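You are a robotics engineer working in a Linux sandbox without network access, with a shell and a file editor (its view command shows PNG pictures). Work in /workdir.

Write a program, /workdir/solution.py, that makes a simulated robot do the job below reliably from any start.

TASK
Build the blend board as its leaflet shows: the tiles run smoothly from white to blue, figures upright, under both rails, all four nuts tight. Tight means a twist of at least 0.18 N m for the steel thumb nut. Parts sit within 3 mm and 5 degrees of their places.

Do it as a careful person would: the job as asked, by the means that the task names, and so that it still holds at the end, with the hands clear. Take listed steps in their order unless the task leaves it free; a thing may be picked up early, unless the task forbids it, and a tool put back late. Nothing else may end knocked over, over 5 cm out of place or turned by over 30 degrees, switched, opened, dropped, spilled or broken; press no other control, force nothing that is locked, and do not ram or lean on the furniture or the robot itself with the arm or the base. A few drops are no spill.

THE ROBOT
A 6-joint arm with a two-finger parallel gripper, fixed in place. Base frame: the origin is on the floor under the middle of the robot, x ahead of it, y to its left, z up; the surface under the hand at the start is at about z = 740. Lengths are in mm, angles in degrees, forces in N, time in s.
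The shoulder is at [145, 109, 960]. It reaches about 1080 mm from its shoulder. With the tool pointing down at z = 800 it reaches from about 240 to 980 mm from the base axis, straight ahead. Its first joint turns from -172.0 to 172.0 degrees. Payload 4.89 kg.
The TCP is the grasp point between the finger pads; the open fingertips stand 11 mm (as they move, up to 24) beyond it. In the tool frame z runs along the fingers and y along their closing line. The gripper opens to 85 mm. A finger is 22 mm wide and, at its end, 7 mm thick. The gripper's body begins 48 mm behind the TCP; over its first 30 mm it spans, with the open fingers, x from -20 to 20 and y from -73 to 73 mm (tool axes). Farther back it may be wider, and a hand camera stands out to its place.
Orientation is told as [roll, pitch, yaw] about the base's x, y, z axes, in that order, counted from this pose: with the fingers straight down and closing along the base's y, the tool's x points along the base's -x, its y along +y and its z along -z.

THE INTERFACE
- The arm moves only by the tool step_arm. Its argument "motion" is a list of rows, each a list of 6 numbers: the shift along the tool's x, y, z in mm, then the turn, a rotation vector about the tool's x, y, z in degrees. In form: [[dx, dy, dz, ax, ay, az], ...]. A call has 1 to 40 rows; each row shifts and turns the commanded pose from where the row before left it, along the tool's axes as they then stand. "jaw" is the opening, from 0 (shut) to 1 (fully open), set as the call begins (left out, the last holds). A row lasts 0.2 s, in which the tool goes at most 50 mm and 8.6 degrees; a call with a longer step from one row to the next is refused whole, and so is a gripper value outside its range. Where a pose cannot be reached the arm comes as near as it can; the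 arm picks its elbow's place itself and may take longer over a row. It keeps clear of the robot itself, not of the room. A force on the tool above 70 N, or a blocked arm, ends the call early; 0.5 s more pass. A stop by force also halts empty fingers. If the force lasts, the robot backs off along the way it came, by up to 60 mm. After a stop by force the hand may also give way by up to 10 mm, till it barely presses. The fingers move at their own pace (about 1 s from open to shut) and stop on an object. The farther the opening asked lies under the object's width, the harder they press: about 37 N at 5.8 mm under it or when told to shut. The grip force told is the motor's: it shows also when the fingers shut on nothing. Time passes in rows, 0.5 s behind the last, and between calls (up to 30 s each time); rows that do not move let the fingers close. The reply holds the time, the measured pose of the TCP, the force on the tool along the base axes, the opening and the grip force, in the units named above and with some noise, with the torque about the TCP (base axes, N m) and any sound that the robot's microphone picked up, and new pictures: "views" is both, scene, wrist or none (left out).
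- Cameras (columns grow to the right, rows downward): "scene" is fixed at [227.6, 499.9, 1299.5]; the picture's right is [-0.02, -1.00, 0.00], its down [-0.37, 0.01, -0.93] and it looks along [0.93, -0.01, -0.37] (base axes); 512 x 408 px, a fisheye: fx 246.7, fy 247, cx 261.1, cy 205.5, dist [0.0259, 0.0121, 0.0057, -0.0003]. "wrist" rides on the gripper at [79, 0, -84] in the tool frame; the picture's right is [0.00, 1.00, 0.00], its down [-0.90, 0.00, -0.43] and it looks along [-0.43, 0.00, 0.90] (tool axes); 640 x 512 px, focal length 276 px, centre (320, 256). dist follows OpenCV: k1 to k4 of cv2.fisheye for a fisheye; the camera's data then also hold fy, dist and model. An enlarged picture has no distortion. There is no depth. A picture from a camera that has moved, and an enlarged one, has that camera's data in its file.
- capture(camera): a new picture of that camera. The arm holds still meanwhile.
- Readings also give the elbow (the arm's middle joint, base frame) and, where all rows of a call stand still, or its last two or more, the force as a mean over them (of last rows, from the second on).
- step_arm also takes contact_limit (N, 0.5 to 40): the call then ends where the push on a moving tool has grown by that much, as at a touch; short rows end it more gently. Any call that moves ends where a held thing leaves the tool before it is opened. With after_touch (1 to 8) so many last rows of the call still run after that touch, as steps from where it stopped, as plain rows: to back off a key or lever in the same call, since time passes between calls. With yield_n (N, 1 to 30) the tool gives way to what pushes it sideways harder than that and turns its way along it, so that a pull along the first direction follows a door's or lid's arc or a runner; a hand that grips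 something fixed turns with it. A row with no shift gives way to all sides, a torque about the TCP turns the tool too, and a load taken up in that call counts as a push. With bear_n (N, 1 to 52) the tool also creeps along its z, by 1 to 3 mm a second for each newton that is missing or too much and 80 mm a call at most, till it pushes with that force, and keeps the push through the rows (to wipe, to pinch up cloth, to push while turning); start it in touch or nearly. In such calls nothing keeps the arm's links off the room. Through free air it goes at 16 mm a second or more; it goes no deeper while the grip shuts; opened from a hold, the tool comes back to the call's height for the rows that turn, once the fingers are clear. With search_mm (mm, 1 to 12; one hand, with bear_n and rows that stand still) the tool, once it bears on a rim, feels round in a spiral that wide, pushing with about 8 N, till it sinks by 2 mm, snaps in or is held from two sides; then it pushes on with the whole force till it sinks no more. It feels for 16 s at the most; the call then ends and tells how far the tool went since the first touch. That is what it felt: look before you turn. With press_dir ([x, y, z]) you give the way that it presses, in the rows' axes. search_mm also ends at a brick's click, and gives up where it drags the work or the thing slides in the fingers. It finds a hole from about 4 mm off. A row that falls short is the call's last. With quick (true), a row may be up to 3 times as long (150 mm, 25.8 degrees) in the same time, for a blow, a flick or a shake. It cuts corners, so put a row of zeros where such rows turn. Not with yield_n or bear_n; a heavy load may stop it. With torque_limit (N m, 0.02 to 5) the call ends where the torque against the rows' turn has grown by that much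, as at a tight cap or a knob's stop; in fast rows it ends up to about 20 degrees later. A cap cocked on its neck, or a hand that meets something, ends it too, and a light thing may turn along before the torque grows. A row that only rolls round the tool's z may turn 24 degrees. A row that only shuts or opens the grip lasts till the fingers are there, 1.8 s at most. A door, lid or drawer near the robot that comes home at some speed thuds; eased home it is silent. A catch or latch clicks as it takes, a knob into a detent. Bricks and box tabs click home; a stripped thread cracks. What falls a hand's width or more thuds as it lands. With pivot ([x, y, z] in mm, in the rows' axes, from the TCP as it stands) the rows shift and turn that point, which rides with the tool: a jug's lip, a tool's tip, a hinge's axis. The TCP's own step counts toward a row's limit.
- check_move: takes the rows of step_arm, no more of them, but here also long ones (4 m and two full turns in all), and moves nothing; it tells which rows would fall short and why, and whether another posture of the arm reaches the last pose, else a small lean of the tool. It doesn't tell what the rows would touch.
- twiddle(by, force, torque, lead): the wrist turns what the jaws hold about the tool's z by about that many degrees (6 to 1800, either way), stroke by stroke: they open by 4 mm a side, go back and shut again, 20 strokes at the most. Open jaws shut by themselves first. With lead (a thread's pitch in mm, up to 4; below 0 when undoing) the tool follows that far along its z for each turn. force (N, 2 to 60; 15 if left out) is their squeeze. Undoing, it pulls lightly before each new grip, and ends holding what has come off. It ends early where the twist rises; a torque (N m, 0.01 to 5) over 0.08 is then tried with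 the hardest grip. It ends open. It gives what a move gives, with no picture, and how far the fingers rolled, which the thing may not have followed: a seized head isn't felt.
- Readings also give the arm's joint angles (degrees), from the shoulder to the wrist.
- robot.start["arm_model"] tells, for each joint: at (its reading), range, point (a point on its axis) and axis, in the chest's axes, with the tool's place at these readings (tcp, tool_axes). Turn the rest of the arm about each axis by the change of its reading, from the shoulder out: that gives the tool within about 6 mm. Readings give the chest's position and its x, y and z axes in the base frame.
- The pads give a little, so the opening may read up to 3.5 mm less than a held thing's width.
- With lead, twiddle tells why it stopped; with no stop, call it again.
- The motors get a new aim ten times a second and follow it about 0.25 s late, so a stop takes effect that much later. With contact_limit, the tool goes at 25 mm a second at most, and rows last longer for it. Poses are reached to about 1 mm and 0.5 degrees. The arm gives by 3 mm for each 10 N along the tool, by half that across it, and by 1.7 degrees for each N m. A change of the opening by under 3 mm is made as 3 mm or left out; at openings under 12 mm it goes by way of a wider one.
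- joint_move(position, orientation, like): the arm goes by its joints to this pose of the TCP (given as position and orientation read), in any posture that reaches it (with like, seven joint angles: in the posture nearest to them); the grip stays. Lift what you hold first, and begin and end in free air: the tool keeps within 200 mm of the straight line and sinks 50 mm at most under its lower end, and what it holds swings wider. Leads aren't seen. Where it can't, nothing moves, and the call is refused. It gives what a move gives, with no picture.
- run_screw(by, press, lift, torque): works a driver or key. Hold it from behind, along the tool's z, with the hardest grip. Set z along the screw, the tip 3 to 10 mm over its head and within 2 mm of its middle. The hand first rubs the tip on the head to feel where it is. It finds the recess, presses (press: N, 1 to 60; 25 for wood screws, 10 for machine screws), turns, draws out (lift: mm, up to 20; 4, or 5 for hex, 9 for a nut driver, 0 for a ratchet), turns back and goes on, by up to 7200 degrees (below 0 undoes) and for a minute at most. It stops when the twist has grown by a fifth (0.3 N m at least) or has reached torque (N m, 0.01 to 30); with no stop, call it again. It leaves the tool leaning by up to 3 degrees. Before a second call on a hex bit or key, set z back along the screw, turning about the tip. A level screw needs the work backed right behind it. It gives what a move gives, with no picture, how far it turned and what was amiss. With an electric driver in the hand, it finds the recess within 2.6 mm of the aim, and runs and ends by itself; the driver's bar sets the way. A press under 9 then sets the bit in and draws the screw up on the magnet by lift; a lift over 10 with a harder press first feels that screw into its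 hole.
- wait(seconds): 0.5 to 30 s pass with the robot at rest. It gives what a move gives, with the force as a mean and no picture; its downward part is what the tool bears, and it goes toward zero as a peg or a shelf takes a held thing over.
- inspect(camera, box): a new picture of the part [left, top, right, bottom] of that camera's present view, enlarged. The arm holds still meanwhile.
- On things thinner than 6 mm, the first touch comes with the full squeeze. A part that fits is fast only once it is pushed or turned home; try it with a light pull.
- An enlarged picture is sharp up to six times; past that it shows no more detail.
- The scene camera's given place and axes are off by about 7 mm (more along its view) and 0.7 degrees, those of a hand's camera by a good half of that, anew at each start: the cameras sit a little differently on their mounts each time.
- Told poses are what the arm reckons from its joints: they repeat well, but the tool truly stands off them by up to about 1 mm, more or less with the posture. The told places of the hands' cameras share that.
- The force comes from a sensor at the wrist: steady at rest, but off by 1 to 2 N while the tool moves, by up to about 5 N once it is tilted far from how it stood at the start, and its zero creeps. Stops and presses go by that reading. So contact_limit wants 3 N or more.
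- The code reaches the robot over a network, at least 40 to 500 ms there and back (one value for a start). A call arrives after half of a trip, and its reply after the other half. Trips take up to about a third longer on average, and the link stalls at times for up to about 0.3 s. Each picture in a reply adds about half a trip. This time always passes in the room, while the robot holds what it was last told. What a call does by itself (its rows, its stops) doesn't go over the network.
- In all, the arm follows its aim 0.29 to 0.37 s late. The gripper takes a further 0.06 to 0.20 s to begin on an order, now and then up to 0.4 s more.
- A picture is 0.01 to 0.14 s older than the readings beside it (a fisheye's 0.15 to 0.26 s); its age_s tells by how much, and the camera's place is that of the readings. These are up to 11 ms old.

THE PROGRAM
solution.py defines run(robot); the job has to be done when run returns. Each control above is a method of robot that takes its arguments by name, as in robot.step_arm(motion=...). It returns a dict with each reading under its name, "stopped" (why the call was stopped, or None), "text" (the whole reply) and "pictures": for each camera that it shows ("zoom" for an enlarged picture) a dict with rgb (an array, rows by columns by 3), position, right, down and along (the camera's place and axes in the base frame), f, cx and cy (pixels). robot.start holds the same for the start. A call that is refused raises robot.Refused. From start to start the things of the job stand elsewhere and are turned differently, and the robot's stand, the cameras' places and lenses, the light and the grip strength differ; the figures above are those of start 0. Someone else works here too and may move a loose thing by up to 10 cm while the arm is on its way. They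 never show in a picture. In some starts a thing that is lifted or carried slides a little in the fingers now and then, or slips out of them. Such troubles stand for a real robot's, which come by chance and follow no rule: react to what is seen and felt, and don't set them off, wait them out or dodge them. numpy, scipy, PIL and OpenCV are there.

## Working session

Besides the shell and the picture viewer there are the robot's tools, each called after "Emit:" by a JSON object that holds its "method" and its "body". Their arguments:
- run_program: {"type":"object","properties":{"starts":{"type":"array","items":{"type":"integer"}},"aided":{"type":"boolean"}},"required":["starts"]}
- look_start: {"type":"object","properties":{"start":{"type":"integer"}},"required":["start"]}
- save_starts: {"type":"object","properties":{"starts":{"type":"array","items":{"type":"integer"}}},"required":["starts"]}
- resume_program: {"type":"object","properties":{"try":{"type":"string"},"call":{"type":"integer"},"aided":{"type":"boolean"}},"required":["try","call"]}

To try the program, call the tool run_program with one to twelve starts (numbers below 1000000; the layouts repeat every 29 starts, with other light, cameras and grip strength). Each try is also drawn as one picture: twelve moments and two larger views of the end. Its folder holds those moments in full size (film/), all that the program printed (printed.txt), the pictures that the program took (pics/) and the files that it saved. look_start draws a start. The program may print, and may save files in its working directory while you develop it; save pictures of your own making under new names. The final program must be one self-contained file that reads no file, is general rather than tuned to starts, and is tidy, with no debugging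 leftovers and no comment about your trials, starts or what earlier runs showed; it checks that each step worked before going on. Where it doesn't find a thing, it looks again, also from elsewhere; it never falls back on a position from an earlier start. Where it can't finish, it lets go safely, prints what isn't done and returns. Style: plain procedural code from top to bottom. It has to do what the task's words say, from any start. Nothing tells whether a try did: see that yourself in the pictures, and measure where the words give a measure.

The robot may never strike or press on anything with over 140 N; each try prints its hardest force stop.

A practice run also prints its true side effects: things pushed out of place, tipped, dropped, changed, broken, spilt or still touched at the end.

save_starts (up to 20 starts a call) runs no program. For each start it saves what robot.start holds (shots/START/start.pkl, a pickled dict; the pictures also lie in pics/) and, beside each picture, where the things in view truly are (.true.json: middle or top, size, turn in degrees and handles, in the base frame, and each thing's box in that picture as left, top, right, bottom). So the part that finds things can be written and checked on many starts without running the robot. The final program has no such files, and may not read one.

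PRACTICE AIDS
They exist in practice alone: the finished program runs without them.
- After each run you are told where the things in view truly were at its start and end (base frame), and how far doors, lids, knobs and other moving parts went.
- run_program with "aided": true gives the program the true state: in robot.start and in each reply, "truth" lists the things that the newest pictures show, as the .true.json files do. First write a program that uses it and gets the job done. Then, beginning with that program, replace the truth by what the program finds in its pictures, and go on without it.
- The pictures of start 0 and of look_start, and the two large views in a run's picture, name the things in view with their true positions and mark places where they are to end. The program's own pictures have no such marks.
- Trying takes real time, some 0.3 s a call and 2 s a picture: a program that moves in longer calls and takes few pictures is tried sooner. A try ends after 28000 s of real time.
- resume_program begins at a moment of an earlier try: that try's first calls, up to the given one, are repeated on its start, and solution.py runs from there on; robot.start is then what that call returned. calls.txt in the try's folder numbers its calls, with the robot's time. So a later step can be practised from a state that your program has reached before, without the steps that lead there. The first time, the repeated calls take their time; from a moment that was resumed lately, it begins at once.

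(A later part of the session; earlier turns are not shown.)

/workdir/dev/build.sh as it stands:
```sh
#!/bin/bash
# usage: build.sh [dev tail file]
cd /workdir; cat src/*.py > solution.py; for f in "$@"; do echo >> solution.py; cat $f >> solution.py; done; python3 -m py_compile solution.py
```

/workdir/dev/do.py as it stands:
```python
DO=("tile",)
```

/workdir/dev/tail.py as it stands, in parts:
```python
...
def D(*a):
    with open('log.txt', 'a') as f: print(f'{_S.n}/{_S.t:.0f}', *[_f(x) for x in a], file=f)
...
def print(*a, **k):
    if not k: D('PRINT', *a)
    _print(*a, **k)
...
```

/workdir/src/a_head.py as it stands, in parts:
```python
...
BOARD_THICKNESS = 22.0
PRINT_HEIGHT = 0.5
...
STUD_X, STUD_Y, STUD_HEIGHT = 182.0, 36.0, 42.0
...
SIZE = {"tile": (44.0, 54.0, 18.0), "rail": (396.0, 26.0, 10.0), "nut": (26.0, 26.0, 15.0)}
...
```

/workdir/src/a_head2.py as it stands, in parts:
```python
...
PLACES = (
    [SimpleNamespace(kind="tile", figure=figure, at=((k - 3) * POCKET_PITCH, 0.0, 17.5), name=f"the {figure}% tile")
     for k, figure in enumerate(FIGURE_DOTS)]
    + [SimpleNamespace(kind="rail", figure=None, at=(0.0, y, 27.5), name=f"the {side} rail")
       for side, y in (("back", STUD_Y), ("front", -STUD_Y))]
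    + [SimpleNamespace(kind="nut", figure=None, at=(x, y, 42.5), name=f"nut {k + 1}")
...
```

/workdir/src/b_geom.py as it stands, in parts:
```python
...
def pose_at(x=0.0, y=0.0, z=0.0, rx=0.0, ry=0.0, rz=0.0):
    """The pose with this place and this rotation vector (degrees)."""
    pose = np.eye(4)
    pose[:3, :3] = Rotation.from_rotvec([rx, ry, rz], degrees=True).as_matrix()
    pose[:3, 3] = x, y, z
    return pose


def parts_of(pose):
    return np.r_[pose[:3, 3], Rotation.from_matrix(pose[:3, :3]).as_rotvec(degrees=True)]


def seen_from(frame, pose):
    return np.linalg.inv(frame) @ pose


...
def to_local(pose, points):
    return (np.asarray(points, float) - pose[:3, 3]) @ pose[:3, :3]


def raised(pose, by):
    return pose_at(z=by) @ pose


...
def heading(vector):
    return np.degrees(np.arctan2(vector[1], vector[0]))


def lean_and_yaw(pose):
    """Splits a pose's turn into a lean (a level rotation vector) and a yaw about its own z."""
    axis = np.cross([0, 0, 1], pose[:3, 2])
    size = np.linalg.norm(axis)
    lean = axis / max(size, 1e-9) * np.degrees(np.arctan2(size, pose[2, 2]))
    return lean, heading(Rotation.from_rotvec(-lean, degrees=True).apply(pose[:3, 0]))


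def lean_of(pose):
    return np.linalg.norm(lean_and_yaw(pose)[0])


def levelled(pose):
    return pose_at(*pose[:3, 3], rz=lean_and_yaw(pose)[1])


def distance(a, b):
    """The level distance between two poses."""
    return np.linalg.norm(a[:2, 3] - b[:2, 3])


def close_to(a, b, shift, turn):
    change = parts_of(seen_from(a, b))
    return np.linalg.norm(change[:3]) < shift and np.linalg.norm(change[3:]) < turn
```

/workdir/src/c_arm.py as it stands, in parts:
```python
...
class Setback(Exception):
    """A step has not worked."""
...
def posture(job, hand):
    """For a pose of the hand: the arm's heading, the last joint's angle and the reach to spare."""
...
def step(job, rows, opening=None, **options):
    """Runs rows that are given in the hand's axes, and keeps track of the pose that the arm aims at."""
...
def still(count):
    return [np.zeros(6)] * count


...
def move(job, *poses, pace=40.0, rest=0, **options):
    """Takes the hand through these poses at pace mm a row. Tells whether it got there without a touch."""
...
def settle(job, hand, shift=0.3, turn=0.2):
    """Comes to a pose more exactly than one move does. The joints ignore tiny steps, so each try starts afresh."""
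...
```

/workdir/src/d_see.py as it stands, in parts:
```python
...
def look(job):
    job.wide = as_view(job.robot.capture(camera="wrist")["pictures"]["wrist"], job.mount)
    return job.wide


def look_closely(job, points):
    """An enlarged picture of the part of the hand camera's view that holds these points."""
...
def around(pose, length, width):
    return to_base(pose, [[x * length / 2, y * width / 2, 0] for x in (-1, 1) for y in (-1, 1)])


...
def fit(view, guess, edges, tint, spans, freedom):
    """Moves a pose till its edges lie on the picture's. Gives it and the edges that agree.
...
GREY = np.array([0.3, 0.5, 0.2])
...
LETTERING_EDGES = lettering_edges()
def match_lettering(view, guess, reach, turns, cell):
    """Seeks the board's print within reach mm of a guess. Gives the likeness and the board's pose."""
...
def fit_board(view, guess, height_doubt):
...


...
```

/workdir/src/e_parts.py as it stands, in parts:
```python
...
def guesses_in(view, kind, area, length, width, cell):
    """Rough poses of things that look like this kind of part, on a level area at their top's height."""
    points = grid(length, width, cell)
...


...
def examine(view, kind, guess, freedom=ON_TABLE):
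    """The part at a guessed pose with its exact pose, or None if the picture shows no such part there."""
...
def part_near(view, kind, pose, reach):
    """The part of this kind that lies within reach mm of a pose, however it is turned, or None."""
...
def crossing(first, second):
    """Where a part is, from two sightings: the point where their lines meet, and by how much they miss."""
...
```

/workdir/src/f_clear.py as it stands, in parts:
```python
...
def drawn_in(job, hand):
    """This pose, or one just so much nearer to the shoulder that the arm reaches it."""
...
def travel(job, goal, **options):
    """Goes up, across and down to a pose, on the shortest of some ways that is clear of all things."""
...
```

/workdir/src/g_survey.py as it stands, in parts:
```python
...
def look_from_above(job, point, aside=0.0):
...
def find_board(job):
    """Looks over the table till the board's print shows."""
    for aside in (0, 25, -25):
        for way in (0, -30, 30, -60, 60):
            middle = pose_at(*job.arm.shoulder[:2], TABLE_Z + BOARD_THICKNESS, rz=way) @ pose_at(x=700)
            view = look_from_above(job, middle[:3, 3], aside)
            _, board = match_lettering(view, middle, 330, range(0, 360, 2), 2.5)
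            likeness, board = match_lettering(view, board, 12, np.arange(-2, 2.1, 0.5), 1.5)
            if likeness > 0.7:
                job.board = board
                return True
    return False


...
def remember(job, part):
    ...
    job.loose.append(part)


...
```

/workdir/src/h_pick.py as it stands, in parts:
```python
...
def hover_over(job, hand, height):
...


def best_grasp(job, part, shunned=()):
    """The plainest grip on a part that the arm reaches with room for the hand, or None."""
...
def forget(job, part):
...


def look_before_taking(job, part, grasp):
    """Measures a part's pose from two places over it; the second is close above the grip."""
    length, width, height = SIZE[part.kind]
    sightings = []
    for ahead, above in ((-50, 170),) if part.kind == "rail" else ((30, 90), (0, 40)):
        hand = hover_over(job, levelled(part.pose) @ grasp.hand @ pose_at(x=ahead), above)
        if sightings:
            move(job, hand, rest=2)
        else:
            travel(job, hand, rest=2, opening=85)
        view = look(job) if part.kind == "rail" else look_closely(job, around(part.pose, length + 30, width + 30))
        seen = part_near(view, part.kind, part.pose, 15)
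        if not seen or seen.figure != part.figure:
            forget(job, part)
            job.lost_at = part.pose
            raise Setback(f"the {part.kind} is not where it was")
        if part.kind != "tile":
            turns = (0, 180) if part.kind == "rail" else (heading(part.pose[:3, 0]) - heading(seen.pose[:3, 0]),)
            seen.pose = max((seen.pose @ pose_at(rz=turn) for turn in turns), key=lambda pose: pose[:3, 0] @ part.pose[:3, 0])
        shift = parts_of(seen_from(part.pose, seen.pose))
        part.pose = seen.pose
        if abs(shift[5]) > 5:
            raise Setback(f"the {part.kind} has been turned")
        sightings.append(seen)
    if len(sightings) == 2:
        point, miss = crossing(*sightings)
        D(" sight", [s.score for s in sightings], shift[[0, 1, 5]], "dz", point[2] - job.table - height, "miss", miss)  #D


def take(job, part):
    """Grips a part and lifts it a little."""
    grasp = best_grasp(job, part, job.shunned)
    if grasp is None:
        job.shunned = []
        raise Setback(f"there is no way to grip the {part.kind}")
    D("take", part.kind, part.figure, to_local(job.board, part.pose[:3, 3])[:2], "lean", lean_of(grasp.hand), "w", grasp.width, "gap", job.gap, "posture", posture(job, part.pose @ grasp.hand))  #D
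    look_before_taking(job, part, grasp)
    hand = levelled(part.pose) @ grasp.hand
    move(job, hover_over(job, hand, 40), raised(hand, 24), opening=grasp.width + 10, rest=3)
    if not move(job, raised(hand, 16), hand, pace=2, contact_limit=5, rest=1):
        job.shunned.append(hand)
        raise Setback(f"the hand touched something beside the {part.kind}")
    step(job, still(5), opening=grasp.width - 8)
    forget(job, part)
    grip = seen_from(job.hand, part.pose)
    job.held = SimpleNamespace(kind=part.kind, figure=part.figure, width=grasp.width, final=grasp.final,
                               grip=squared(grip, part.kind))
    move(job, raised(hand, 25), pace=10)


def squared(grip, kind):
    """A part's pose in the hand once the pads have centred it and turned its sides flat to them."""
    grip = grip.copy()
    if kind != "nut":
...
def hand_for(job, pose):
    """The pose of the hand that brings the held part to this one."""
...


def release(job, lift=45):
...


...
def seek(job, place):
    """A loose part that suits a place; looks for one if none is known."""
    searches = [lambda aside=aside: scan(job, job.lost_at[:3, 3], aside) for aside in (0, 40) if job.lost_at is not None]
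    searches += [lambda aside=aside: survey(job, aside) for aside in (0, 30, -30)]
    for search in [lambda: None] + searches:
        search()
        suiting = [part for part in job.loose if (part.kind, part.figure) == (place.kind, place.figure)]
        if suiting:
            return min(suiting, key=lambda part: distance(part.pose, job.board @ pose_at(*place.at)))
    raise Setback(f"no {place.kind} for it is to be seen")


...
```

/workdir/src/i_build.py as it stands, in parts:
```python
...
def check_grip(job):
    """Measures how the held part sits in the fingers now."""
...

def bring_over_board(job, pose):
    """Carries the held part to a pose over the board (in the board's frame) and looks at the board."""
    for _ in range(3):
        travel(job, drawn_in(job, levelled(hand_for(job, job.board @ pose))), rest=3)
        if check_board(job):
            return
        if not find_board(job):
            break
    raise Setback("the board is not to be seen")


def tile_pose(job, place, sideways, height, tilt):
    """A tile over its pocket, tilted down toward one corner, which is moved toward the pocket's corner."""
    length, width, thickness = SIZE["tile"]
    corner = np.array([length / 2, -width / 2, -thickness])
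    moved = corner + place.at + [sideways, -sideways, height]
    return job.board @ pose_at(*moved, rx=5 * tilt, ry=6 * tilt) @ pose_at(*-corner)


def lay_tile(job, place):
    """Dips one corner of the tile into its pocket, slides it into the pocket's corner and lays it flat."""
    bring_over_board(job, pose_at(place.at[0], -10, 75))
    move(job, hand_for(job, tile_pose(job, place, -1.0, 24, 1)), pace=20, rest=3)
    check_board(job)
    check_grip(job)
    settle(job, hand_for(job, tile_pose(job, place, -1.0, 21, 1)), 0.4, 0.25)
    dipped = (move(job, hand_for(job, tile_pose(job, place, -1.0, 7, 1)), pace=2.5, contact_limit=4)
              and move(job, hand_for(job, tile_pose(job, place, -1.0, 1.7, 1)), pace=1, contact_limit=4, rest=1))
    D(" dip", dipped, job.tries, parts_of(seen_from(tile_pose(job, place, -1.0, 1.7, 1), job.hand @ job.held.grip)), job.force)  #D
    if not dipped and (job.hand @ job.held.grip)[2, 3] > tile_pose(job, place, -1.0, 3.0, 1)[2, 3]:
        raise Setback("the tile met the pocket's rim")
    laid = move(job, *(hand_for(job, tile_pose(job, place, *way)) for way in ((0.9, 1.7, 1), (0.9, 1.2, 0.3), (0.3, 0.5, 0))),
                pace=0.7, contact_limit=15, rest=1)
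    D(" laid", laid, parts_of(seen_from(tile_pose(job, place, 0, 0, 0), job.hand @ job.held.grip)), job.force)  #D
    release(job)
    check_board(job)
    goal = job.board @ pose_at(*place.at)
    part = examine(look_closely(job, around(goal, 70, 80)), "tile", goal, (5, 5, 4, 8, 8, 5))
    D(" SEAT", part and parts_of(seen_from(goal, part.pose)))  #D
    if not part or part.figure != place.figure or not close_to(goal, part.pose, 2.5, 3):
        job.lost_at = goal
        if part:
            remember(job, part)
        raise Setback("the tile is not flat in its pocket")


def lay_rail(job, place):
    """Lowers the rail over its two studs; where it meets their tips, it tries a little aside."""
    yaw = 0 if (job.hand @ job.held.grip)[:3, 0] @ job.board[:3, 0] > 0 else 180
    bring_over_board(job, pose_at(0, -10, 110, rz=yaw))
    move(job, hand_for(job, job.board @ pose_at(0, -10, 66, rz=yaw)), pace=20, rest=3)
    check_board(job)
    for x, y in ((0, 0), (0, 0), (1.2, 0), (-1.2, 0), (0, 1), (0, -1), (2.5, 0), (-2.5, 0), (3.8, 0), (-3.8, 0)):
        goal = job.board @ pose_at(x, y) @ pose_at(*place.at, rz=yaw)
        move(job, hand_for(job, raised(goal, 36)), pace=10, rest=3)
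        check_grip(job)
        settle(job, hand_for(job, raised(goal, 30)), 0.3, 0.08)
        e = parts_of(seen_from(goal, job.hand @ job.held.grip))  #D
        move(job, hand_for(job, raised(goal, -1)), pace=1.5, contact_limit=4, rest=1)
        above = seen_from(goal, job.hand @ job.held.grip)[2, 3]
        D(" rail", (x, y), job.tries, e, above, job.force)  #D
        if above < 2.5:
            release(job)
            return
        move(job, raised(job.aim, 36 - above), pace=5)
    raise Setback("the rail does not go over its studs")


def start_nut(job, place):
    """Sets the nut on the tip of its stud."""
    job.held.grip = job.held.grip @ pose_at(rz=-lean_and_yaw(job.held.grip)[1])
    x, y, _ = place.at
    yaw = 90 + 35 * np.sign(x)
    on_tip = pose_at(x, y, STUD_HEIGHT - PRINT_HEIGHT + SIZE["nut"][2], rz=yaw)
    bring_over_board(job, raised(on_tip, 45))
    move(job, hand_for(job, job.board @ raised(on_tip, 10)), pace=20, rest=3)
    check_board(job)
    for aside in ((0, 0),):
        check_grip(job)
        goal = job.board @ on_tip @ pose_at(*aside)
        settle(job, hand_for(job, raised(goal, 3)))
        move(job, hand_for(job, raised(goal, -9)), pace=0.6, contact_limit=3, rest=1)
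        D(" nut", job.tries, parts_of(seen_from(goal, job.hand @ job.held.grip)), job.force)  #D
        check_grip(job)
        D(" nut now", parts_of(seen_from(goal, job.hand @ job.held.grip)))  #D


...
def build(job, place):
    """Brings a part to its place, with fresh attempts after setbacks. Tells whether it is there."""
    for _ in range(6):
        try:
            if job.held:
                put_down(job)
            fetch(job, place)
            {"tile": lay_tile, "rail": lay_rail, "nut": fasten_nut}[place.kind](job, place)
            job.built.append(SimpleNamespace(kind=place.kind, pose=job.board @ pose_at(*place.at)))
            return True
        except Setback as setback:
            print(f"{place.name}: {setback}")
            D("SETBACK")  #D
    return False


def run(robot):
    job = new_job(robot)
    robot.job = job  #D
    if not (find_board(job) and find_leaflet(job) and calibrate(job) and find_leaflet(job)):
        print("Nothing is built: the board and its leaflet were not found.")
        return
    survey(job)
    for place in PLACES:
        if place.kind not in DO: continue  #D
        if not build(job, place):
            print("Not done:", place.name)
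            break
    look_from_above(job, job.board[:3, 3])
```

View /tmp/a.png

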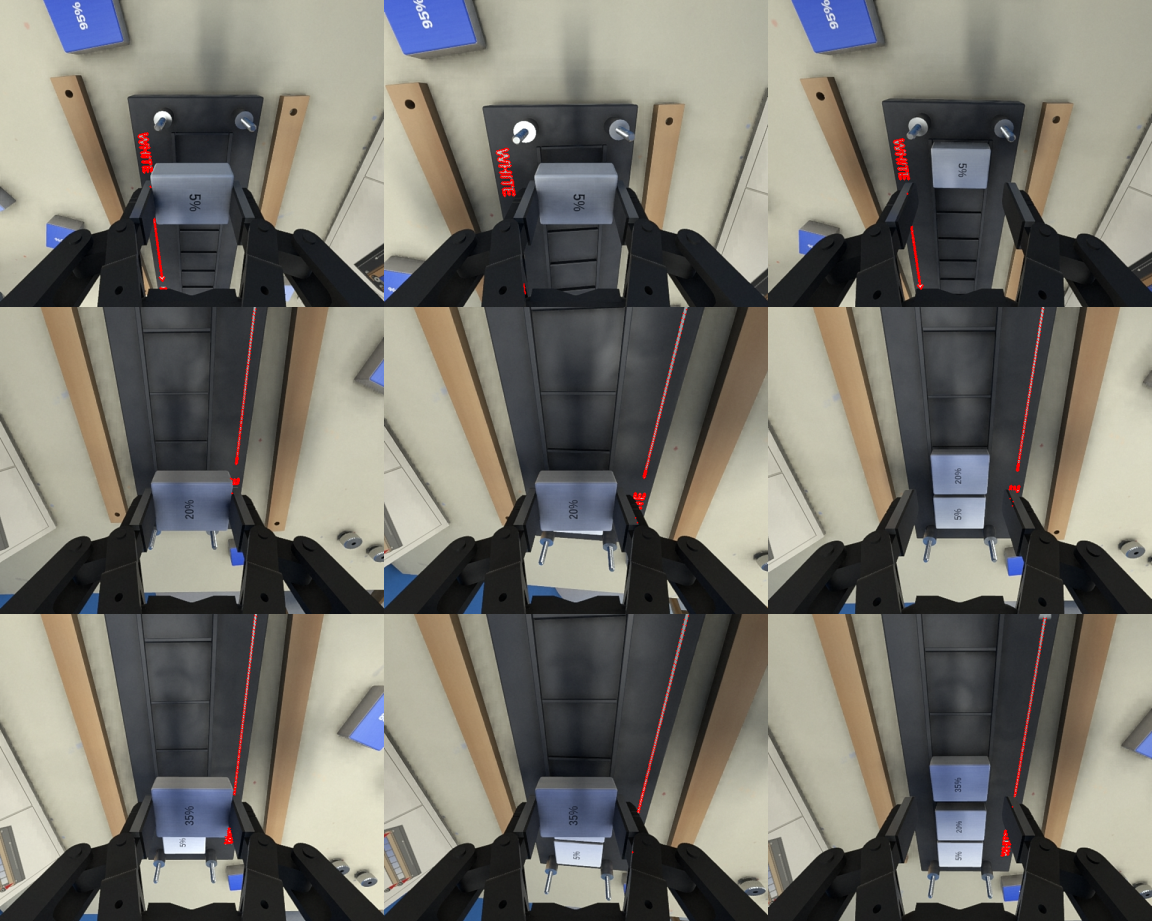

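```bash
cd /workdir; cat > dev/ed.py <<'E'
import re
def sub(f,a,b):
    f='/workdir/src/'+f;s=open(f).read();assert s.count(a)==1,(f,a,s.count(a));open(f,'w').write(s.replace(a,b))
def func(f,name,new):
    f='/workdir/src/'+f;s=open(f).read();i=s.index('def '+name+'(');m=re.search(r'\n\n\n',s[i:]);j=i+m.start()+1 if m else len(s)
    open(f,'w').write(s[:i]+new.lstrip('\n')+s[j:] if new else s[:i]+s[j+2:])
E
python3 - <<'E'
import sys;sys.path.insert(0,'dev')
from ed import *
func('g_survey.py','check_board','''
def check_board(job):
    """Measures the board anew by a word and the arrow. Tells whether it was near its old place."""
    view = look(job)
    guess = match_lettering(view, job.board, 12, np.arange(-3, 3.1, 0.5), 1.0)[1]
    fits = [fit_board(view, start, 0.5) for start in (job.board, guess)]
    pose, agreeing = max(fits, key=lambda fitted: len(fitted[1]))
    D(" board", parts_of(seen_from(job.board, pose))[[0, 1, 2, 5]], (abs(agreeing[:, 3]) > 0.3).sum(), (abs(agreeing[:, 0]) < 89).sum())  #D
    good = (abs(agreeing[:, 3]) > 0.3).sum() > 120 and (abs(agreeing[:, 0]) < 89).sum() > 30
    if good:
        set_board(job, pose)
    return good


def refine_board(job):
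    """Corrects the board's pose a little by whatever the camera sees of its print."""
    pose, agreeing = fit(look(job), job.board, LETTERING_EDGES, GREY, (1.2, 0.6), (0.15, 0.5, 0.1, 0, 0, 0.07))
    D(" refine", parts_of(seen_from(job.board, pose))[[0, 1, 2, 5]], len(agreeing))  #D
    if len(agreeing) > 70:
        set_board(job, pose)
    return len(agreeing) > 70


def set_board(job, pose):
    job.board = pose
    for part in job.built:
        part.pose = pose @ pose_at(*part.place.at)
''')
func('g_survey.py','scan','''
def at_height(part, z):
    """Where a sighted part would be if its top were at this height."""
    way = part.pose[:3, 3] - part.eye
    return pose_at(*way * (z - part.pose[2, 3]) / way[2]) @ part.pose


def over_board(job, pose):
    x, y, _ = to_local(job.board, pose[:3, 3])
    return abs(x) < 200 and -72 < y < 58


def is_built(job, part):
    return any(other.kind == part.kind and distance(at_height(part, other.pose[2, 3]), other.pose) < 5
               for other in job.built)


def scan(job, point, aside=0.0, level=0.0):
    """Looks down on a place and notes the loose parts that lie round it, about level mm over the table."""
    view = look_from_above(job, point, aside)
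    for kind, length, width, cell, least in (("rail", 800, 620, 2.0, 0), ("tile", 520, 520, 1.5, 0.68),
                                             ("nut", 520, 520, 1.0, 0.58)):
        area = pose_at(point[0], point[1], job.table + level + SIZE[kind][2], rz=heading(job.board[:3, 0]))
        for guess, score in guesses_in(view, kind, area, length, width, cell):
            known = any(part.kind == kind and distance(part.pose, guess) < 8 for part in job.loose)
            if known or score < least or is_built(job, SimpleNamespace(kind=kind, pose=guess, eye=view.camera[:3, 3])):
                continue
            if kind == "rail":
                part = examine(view, kind, guess)
            else:
                part = part_near(look_closely(job, around(guess, 90, 90)), kind, guess, 10)
            D(" scan", kind, score, to_local(job.board, guess[:3, 3])[:2], part and part.figure, bool(part))  #D
            if part:
                on_board = at_height(part, job.table + max(level, BOARD_THICKNESS) + SIZE[kind][2])
                part.pose = on_board if over_board(job, on_board) else at_height(part, job.table + SIZE[kind][2])
                remember(job, part)
''')
func('h_pick.py','look_before_taking','''
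def look_before_taking(job, part, grasp):
    """Measures a part's pose from over its grip: a rail by its two holes, a small part from two places."""
    length, width, height = SIZE[part.kind]
    sightings = []
    for ahead, above in ((-50, 170),) if part.kind == "rail" else ((30, 90), (0, 45)):
        hand = hover_over(job, levelled(part.pose) @ grasp.hand @ pose_at(x=ahead), above)
        if sightings:
            move(job, hand, rest=2)
        else:
            travel(job, hand, rest=2, opening=85)
        view = look(job) if part.kind == "rail" else look_closely(job, around(part.pose, length + 36, width + 36))
        seen = part_near(view, part.kind, part.pose, 18)
        if not seen or seen.figure != part.figure:
            forget(job, part)
            job.lost_at = part.pose
            raise Setback(f"the {part.kind} is not where it was")
        back = heading(part.pose[:3, 0]) - heading(seen.pose[:3, 0])
        part.pose = seen.pose @ pose_at(rz={"tile": 0, "rail": 180 * round(back / 180), "nut": back}[part.kind])
        sightings.append(seen)
    if len(sightings) == 2:
        point, miss = crossing(*sightings)
        D(" sight", [s.score for s in sightings], "dz", point[2] - job.table - height, "miss", miss)  #D
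        if miss < 2 and point[2] > job.table + height + 4:
            part.pose[:3, 3] = point
''')
func('h_pick.py','take','''
def take(job, part):
    """Grips a part and lifts it a little."""
    for _ in range(3):
        grasp, planned = best_grasp(job, part, job.shunned), part.pose
        if grasp is None:
            job.shunned = []
            raise Setback(f"there is no way to grip the {part.kind}")
        D("take", part.kind, part.figure, to_local(job.board, part.pose[:3, 3])[:2], "lean", lean_of(grasp.hand), "w", grasp.width, "gap", job.gap, "posture", posture(job, part.pose @ grasp.hand))  #D
        look_before_taking(job, part, grasp)
        if close_to(planned, part.pose, 4, 3):
            break
    hand = levelled(part.pose) @ grasp.hand
    move(job, hover_over(job, hand, 45), raised(hand, 24), opening=grasp.width + 10, rest=3)
    if not move(job, hand, pace=2, contact_limit=5, rest=1):
        job.shunned.append(hand)
        move(job, raised(hand, 24), pace=10)
        raise Setback(f"the hand touched something beside the {part.kind}")
    step(job, still(5), opening=grasp.width - 8)
    forget(job, part)
    job.held = SimpleNamespace(kind=part.kind, figure=part.figure, width=grasp.width, final=grasp.final,
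                               grip=squared(seen_from(job.hand, part.pose), part.kind))
    move(job, raised(hand, 25), pace=10)
''')
sub('h_pick.py','''lambda aside=aside: scan(job, job.lost_at[:3, 3], aside) for aside in (0, 40) if job.lost_at is not None]''','''lambda way=way: scan(job, job.lost_at[:3, 3], *way) for way in ((0, 0), (40, 26), (-40, 44)) if job.lost_at is not None]''')
func('i_build.py','bring_over_board','''
def bring_over_board(job, pose):
    """Carries the held part to a pose over the board (in the board's frame) and measures the board."""
    for _ in range(3):
        travel(job, drawn_in(job, levelled(hand_for(job, job.board @ pose))), rest=3)
        if check_board(job):
            return
        if not find_board(job):
            break
    raise Setback("the board is not to be seen")


def hover_with(job, pose):
    """Brings the held part to a pose just over its place and takes a last look at the board and the grip."""
    move(job, hand_for(job, pose), pace=15, rest=3)
    refine_board(job)
    check_grip(job)


def held_pose(job):
    return job.hand @ job.held.grip
''')
func('i_build.py','lay_tile','''
def dip_tile(job, place):
    """Lowers the tilted tile till its lowest corner is inside the pocket."""
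    for sideways in (-1.0, -1.0, -2.0, 0.0):
        hover_with(job, tile_pose(job, place, sideways, 25, 1))
        settle(job, hand_for(job, tile_pose(job, place, sideways, 22, 1)), 0.5, 0.3)
        if move(job, hand_for(job, tile_pose(job, place, sideways, 8, 1)), pace=2, contact_limit=4):
            move(job, hand_for(job, tile_pose(job, place, sideways, 1.6, 1)), pace=1, contact_limit=4, rest=1)
        check_grip(job)
        D(" dip", job.tries, parts_of(seen_from(tile_pose(job, place, sideways, 1.6, 1), held_pose(job))), job.force)  #D
        if close_to(held_pose(job), tile_pose(job, place, sideways, 1.0, 1), 2.2, 2.5):
            return
        move(job, raised(job.aim, 20), pace=5)
    raise Setback("the tile does not go into its pocket")


def lay_tile(job, place):
    """Dips one corner of the tile into its pocket, slides it into the pocket's corner and lays it flat."""
    bring_over_board(job, pose_at(-45 * np.sign(job.held.grip[0, 0]), -10, 75))
    move(job, hand_for(job, tile_pose(job, place, -1.0, 48, 1)), pace=25)
    dip_tile(job, place)
    laid = move(job, *(hand_for(job, tile_pose(job, place, *way)) for way in ((0.9, 1.6, 1), (0.9, 1.2, 0.3), (0.3, 0.5, 0))),
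                pace=0.7, contact_limit=15, rest=1)
    D(" laid", laid, parts_of(seen_from(tile_pose(job, place, 0, 0, 0), held_pose(job))), job.force)  #D
    release(job)
    refine_board(job)
    goal = job.board @ pose_at(*place.at)
    part = examine(look_closely(job, around(goal, 70, 80)), "tile", goal, (5, 5, 4, 8, 8, 5))
    D(" SEAT", part and parts_of(seen_from(goal, part.pose)))  #D
    if not part or part.figure != place.figure or not close_to(goal, part.pose, 2.6, 2.6):
        job.lost_at = goal
        if part:
            remember(job, part)
        raise Setback("the tile is not flat in its pocket")
''')
func('i_build.py','lay_rail','''
def lay_rail(job, place):
    """Lowers the rail over its two studs; where it meets their tips, it tries a little aside."""
    yaw = 0 if held_pose(job)[:3, 0] @ job.board[:3, 0] > 0 else 180
    bring_over_board(job, pose_at(-45 * np.sign(job.hand[:3, 0] @ job.board[:3, 0]), -10, 75, rz=yaw))
    for x, y in ((0, 0), (0, 0), (1.2, 0), (-1.2, 0), (0, 1), (0, -1), (2.5, 0), (-2.5, 0)):
        aim = pose_at(x, y) @ pose_at(*place.at, rz=yaw)
        hover_with(job, raised(job.board @ aim, 36))
        goal = job.board @ aim
        settle(job, hand_for(job, raised(goal, 30)), 0.35, 0.08)
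        e = parts_of(seen_from(goal, held_pose(job)))  #D
        move(job, hand_for(job, raised(goal, -1)), pace=1.5, contact_limit=4, rest=1)
        check_grip(job)
        D(" rail", (x, y), job.tries, e[[0, 1, 5]], parts_of(seen_from(goal, held_pose(job))), job.force)  #D
        if close_to(goal, held_pose(job), 3, 1.5):
            release(job)
            return
        move(job, raised(job.aim, 36 - seen_from(goal, held_pose(job))[2, 3]), pace=5)
    raise Setback("the rail does not go over its studs")
''')
func('i_build.py','start_nut','''
def start_nut(job, place):
    """Sets the nut on the tip of its stud."""
    job.held.grip = job.held.grip @ pose_at(rz=-lean_and_yaw(job.held.grip)[1])
    on_tip = pose_at(*place.at[:2], STUD_HEIGHT - PRINT_HEIGHT + SIZE["nut"][2], rz=90)
    bring_over_board(job, raised(on_tip, 25))
    for aside in ((0, 0),):
        hover_with(job, job.board @ raised(on_tip, 8))
        goal = job.board @ on_tip @ pose_at(*aside)
        settle(job, hand_for(job, raised(goal, 3)))
        for z in (-2, -4, -6, -9):
            free = move(job, hand_for(job, raised(goal, z)), pace=0.6, contact_limit=3, rest=1)
            check_grip(job)
            D(" nut", z, free, job.tries, parts_of(seen_from(goal, held_pose(job))), job.force)  #D
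            if not free: break
''')
sub('i_build.py','SimpleNamespace(kind=place.kind, pose=job.board','SimpleNamespace(kind=place.kind, place=place, pose=job.board')
sub('i_build.py','if place.kind not in DO: continue','if PLACES.index(place) not in DO: continue')
sub('g_survey.py','''                job.board = board
                return True''','''                set_board(job, board)
                return True''')
E
echo 'DO=(7,8,9)' > dev/do.py; dev/build.sh dev/tail.py dev/do.py
```

```text
(no output)
```

Emit:
{"method": "run_program", "body": {"starts": [19,11,24,1,22,5], "aided": true}}

```text
start 19: the program ran to its end; ended at 360 s after 127 calls; force stops 0; side effects: none; picture: runs/011_start19/film.png
truly, at the start (base frame, mm): blend board middle [857.0, -121.0, 772.0], turned -84.0 degrees; canvas tile middle [890.0, -388.0, 749.0], turned -89.0 degrees; canvas tile middle [1049.0, 216.0, 749.0], turned -141.0 degrees; canvas tile middle [679.0, -426.0, 749.0], turned -140.0 degrees; canvas tile middle [699.0, 210.0, 749.0], turned 17.0 degrees; canvas tile middle [1037.0, -157.0, 749.0], turned 5.0 degrees; canvas tile middle [658.0, -67.0, 749.0], turned -58.0 degrees; canvas tile middle [865.0, 164.0, 749.0], turned -92.0 degrees; clamp rail middle [980.0, -110.0, 745.0], turned -90.0 degrees; clamp rail middle [740.0, -95.0, 745.0], turned 90.0 degrees; steel thumb nut middle [829.0, 238.0, 747.0], turned 179.0 degrees; steel thumb nut middle [1050.0, -58.0, 747.0], turned -1.0 degrees; steel thumb nut middle [702.0, -336.0, 747.0], turned 59.0 degrees; steel thumb nut middle [667.0, -143.0, 747.0], turned -78.0 degrees
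truly, at the end (base frame, mm): blend board middle [857.0, -121.0, 772.0], turned -84.0 degrees; canvas tile middle [890.0, -388.0, 749.0], turned -89.0 degrees; canvas tile middle [1049.0, 216.0, 749.0], turned -141.0 degrees; canvas tile middle [679.0, -426.0, 749.0], turned -140.0 degrees; canvas tile middle [699.0, 210.0, 749.0], turned 17.0 degrees; canvas tile middle [1037.0, -157.0, 749.0], turned 5.0 degrees; canvas tile middle [658.0, -67.0, 749.0], turned -58.0 degrees; canvas tile middle [865.0, 164.0, 749.0], turned -92.0 degrees; clamp rail middle [901.0, -117.0, 785.0], turned -84.0 degrees; clamp rail middle [829.0, -123.0, 785.0], turned 96.0 degrees; steel thumb nut middle [882.0, 64.0, 798.0], turned -132.0 degrees; steel thumb nut middle [1050.0, -58.0, 747.0], turned -1.0 degrees; steel thumb nut middle [702.0, -336.0, 747.0], turned 59.0 degrees; steel thumb nut middle [667.0, -143.0, 747.0], turned -78.0 degrees; blend board leaflet middle [1179.0, -110.0, 873.0], turned -90.0 degrees

start 11: the program ran to its end; ended at 407 s after 131 calls; force stops 0; side effects: none; picture: runs/011_start11/film.png
truly, at the start (base frame, mm): blend board middle [782.0, -241.0, 772.0], turned -136.0 degrees; canvas tile middle [569.0, -403.0, 749.0], turned 77.0 degrees; canvas tile middle [793.0, 180.0, 749.0], turned -22.0 degrees; canvas tile middle [665.0, -596.0, 749.0], turned 47.0 degrees; canvas tile middle [1015.0, -56.0, 749.0], turned -116.0 degrees; canvas tile middle [583.0, -109.0, 749.0], turned -72.0 degrees; canvas tile middle [631.0, 40.0, 749.0], turned 19.0 degrees; canvas tile middle [1096.0, -124.0, 749.0], turned -10.0 degrees; clamp rail middle [883.0, -289.0, 745.0], turned -136.0 degrees; clamp rail middle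 [723.0, -139.0, 745.0], turned -132.0 degrees; steel thumb nut middle [950.0, 110.0, 747.0], turned -21.0 degrees; steel thumb nut middle [940.0, 44.0, 747.0], turned 9.0 degrees
truly, at the end (base frame, mm): blend board middle [782.0, -241.0, 772.0], turned -136.0 degrees; canvas tile middle [569.0, -403.0, 749.0], turned 77.0 degrees; canvas tile middle [793.0, 180.0, 749.0], turned -22.0 degrees; canvas tile middle [665.0, -596.0, 749.0], turned 47.0 degrees; canvas tile middle [1015.0, -56.0, 749.0], turned -116.0 degrees; canvas tile middle [583.0, -109.0, 749.0], turned -72.0 degrees; canvas tile middle [631.0, 40.0, 749.0], turned 19.0 degrees; canvas tile middle [1096.0, -124.0, 749.0], turned -10.0 degrees; clamp rail middle [812.0, -272.0, 785.0], turned -136.0 degrees; clamp rail middle [762.0, -220.0, 785.0], turned -136.0 degrees; steel thumb nut middle [950.0, 110.0, 747.0], turned -21.0 degrees; steel thumb nut middle [942.0, -145.0, 798.0], turned -131.0 degrees; steel thumb nut middle [631.0, -444.0, 747.0], turned 127.0 degrees; blend board leaflet middle [955.0, -431.0, 873.0], turned -129.0 degrees

start 24: the program ran to its end; ended at 419 s after 138 calls; force stops 0; side effects: none; picture: runs/011_start24/film.png
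truly, at the start (base frame, mm): blend board middle [860.0, 31.0, 772.0], turned -92.0 degrees; canvas tile middle [950.0, -282.0, 749.0], turned 161.0 degrees; canvas tile middle [907.0, 357.0, 749.0], turned -3.0 degrees; canvas tile middle [718.0, -247.0, 749.0], turned 15.0 degrees; canvas tile middle [764.0, 358.0, 749.0], turned -172.0 degrees; canvas tile middle [628.0, 63.0, 749.0], turned 18.0 degrees; canvas tile middle [649.0, 153.0, 749.0], turned -13.0 degrees; canvas tile middle [1057.0, 321.0, 749.0], turned 132.0 degrees; clamp rail middle [999.0, 62.0, 745.0], turned -95.0 degrees; clamp rail middle [744.0, 108.0, 745.0], turned -85.0 degrees; steel thumb nut middle [669.0, 290.0, 747.0], turned -66.0 degrees
truly, at the end (base frame, mm): blend board middle [860.0, 31.0, 772.0], turned -92.0 degrees; canvas tile middle [950.0, -282.0, 749.0], turned 161.0 degrees; canvas tile middle [907.0, 357.0, 749.0], turned -3.0 degrees; canvas tile middle [718.0, -247.0, 749.0], turned 15.0 degrees; canvas tile middle [764.0, 358.0, 749.0], turned -172.0 degrees; canvas tile middle [628.0, 63.0, 749.0], turned 18.0 degrees; canvas tile middle [649.0, 153.0, 749.0], turned -13.0 degrees; canvas tile middle [1057.0, 321.0, 749.0], turned 132.0 degrees; clamp rail middle [903.0, 31.0, 785.0], turned -92.0 degrees; clamp rail middle [832.0, 32.0, 785.0], turned -92.0 degrees; steel thumb nut middle [909.0, 212.0, 798.0], turned -104.0 degrees; steel thumb nut middle [669.0, 290.0, 747.0], turned -66.0 degrees; steel thumb nut middle [809.0, -295.0, 747.0], turned 125.0 degrees; steel thumb nut middle [942.0, -209.0, 747.0], turned -97.0 degrees; blend board leaflet middle [1158.0, 57.0, 873.0], turned -89.0 degrees

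start 1: the program ran to its end; ended at 786 s after 362 calls; force stops 0; side effects: none; picture: runs/011_start1/film.png
truly, at the start (base frame, mm): blend board middle [832.0, -62.0, 772.0], turned -91.0 degrees; canvas tile middle [818.0, -402.0, 749.0], turned -29.0 degrees; canvas tile middle [872.0, 218.0, 749.0], turned -54.0 degrees; canvas tile middle [717.0, -393.0, 749.0], turned 148.0 degrees; canvas tile middle [761.0, 195.0, 749.0], turned 160.0 degrees; canvas tile middle [974.0, -280.0, 749.0], turned -163.0 degrees; canvas tile middle [597.0, 181.0, 749.0], turned 157.0 degrees; canvas tile middle [952.0, 267.0, 749.0], turned -24.0 degrees; clamp rail middle [967.0, -33.0, 745.0], turned -79.0 degrees; clamp rail middle [692.0, -66.0, 745.0], turned -89.0 degrees; steel thumb nut middle [705.0, 284.0, 747.0], turned -39.0 degrees; steel thumb nut middle [577.0, 251.0, 747.0], turned -158.0 degrees; steel thumb nut middle [832.0, -328.0, 747.0], turned 166.0 degrees; steel thumb nut middle [604.0, -72.0, 747.0], turned 14.0 degrees
truly, at the end (base frame, mm): blend board middle [832.0, -62.0, 772.0], turned -91.0 degrees; canvas tile middle [818.0, -402.0, 749.0], turned -29.0 degrees; canvas tile middle [872.0, 218.0, 749.0], turned -54.0 degrees; canvas tile middle [717.0, -393.0, 749.0], turned 148.0 degrees; canvas tile middle [761.0, 195.0, 749.0], turned 160.0 degrees; canvas tile middle [974.0, -280.0, 749.0], turned -163.0 degrees; canvas tile middle [597.0, 181.0, 749.0], turned 157.0 degrees; canvas tile middle [952.0, 267.0, 749.0], turned -24.0 degrees; clamp rail middle [803.0, -61.0, 785.0], turned -91.0 degrees; clamp rail middle [875.0, -62.0, 785.0], turned -91.0 degrees; steel thumb nut middle [878.0, 120.0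, 798.0], turned -35.0 degrees; steel thumb nut middle [577.0, 251.0, 747.0], turned -158.0 degrees; steel thumb nut middle [832.0, -328.0, 747.0], turned 166.0 degrees; blend board leaflet middle [1129.0, -60.0, 873.0], turned -90.0 degrees
the back rail: the rail does not go over its studs
the front rail: the rail does not go over its studs

start 22: the program ran to its end; ended at 422 s after 126 calls; force stops 0; side effects: none; picture: runs/011_start22/film.png
truly, at the start (base frame, mm): blend board middle [850.0, -163.0, 772.0], turned -89.0 degrees; canvas tile middle [807.0, -419.0, 749.0], turned 92.0 degrees; canvas tile middle [621.0, 118.0, 749.0], turned -67.0 degrees; canvas tile middle [696.0, -435.0, 749.0], turned 0.0 degrees; canvas tile middle [638.0, -86.0, 749.0], turned 108.0 degrees; canvas tile middle [526.0, -311.0, 749.0], turned -151.0 degrees; canvas tile middle [712.0, 204.0, 749.0], turned 79.0 degrees; canvas tile middle [923.0, 158.0, 749.0], turned -54.0 degrees; clamp rail middle [987.0, -127.0, 745.0], turned 85.0 degrees; clamp rail middle [700.0, -160.0, 745.0], turned -90.0 degrees; steel thumb nut middle [744.0, 134.0, 747.0], turned 73.0 degrees; steel thumb nut middle [804.0, 131.0, 747.0], turned 166.0 degrees; steel thumb nut middle [744.0, -169.0, 747.0], turned 99.0 degrees; steel thumb nut middle [939.0, -409.0, 747.0], turned 42.0 degrees
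truly, at the end (base frame, mm): blend board middle [850.0, -163.0, 772.0], turned -89.0 degrees; canvas tile middle [807.0, -419.0, 749.0], turned 92.0 degrees; canvas tile middle [621.0, 118.0, 749.0], turned -67.0 degrees; canvas tile middle [696.0, -435.0, 749.0], turned 0.0 degrees; canvas tile middle [638.0, -86.0, 749.0], turned 108.0 degrees; canvas tile middle [526.0, -311.0, 749.0], turned -151.0 degrees; canvas tile middle [712.0, 204.0, 749.0], turned 79.0 degrees; canvas tile middle [923.0, 158.0, 749.0], turned -54.0 degrees; clamp rail middle [893.0, -162.0, 785.0], turned 91.0 degrees; clamp rail middle [821.0, -163.0, 785.0], turned -89.0 degrees; steel thumb nut middle [744.0, 134.0, 747.0], turned 73.0 degrees; steel thumb nut middle [890.0, 20.0, 798.0], turned 145.0 degrees; steel thumb nut middle [744.0, -169.0, 747.0], turned 99.0 degrees; steel thumb nut middle [939.0, -409.0, 747.0], turned 42.0 degrees; blend board leaflet middle [1129.0, -160.0, 873.0], turned -90.0 degrees

start 5: the program ran to its end; ended at 144 s after 84 calls; force stops 0; side effects: none; picture: runs/011_start5/film.png
truly, at the start (base frame, mm): blend board middle [866.0, -44.0, 772.0], turned -95.0 degrees; canvas tile middle [639.0, -156.0, 749.0], turned -19.0 degrees; canvas tile middle [586.0, 79.0, 749.0], turned 107.0 degrees; canvas tile middle [1020.0, -305.0, 749.0], turned -64.0 degrees; canvas tile middle [600.0, 185.0, 749.0], turned -73.0 degrees; canvas tile middle [673.0, -45.0, 749.0], turned -52.0 degrees; canvas tile middle [653.0, 280.0, 749.0], turned -171.0 degrees; canvas tile middle [978.0, 261.0, 749.0], turned -159.0 degrees; clamp rail middle [996.0, -36.0, 745.0], turned -89.0 degrees; clamp rail middle [750.0, -85.0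, 745.0], turned -89.0 degrees; steel thumb nut middle [687.0, 47.0, 747.0], turned -22.0 degrees; steel thumb nut middle [776.0, 224.0, 747.0], turned -148.0 degrees; steel thumb nut middle [672.0, -365.0, 747.0], turned -21.0 degrees; steel thumb nut middle [854.0, -381.0, 747.0], turned -126.0 degrees
truly, at the end (base frame, mm): blend board middle [866.0, -44.0, 772.0], turned -95.0 degrees; canvas tile middle [639.0, -156.0, 749.0], turned -19.0 degrees; canvas tile middle [586.0, 79.0, 749.0], turned 107.0 degrees; canvas tile middle [1020.0, -305.0, 749.0], turned -64.0 degrees; canvas tile middle [600.0, 185.0, 749.0], turned -73.0 degrees; canvas tile middle [673.0, -45.0, 749.0], turned -52.0 degrees; canvas tile middle [653.0, 280.0, 749.0], turned -171.0 degrees; canvas tile middle [978.0, 261.0, 749.0], turned -159.0 degrees; clamp rail middle [880.0, -2.0, 771.0], turned -94.0 degrees; clamp rail middle [909.0, -47.0, 785.0], turned -95.0 degrees; steel thumb nut middle [687.0, 47.0, 747.0], turned -22.0 degrees; steel thumb nut middle [776.0, 224.0, 747.0], turned -148.0 degrees; steel thumb nut middle [672.0, -365.0, 747.0], turned -21.0 degrees; steel thumb nut middle [854.0, -381.0, 747.0], turned -126.0 degrees; blend board leaflet middle [1151.0, -5.0, 873.0], turned -86.0 degrees
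the back rail: the rail is not in the fingers
the front rail: there is no way to grip the rail
the front rail: there is no way to grip the rail
the front rail: there is no way to grip the rail
the front rail: there is no way to grip the rail
the front rail: there is no way to grip the rail
the front rail: there is no way to grip the rail
Not done: the front rail
```

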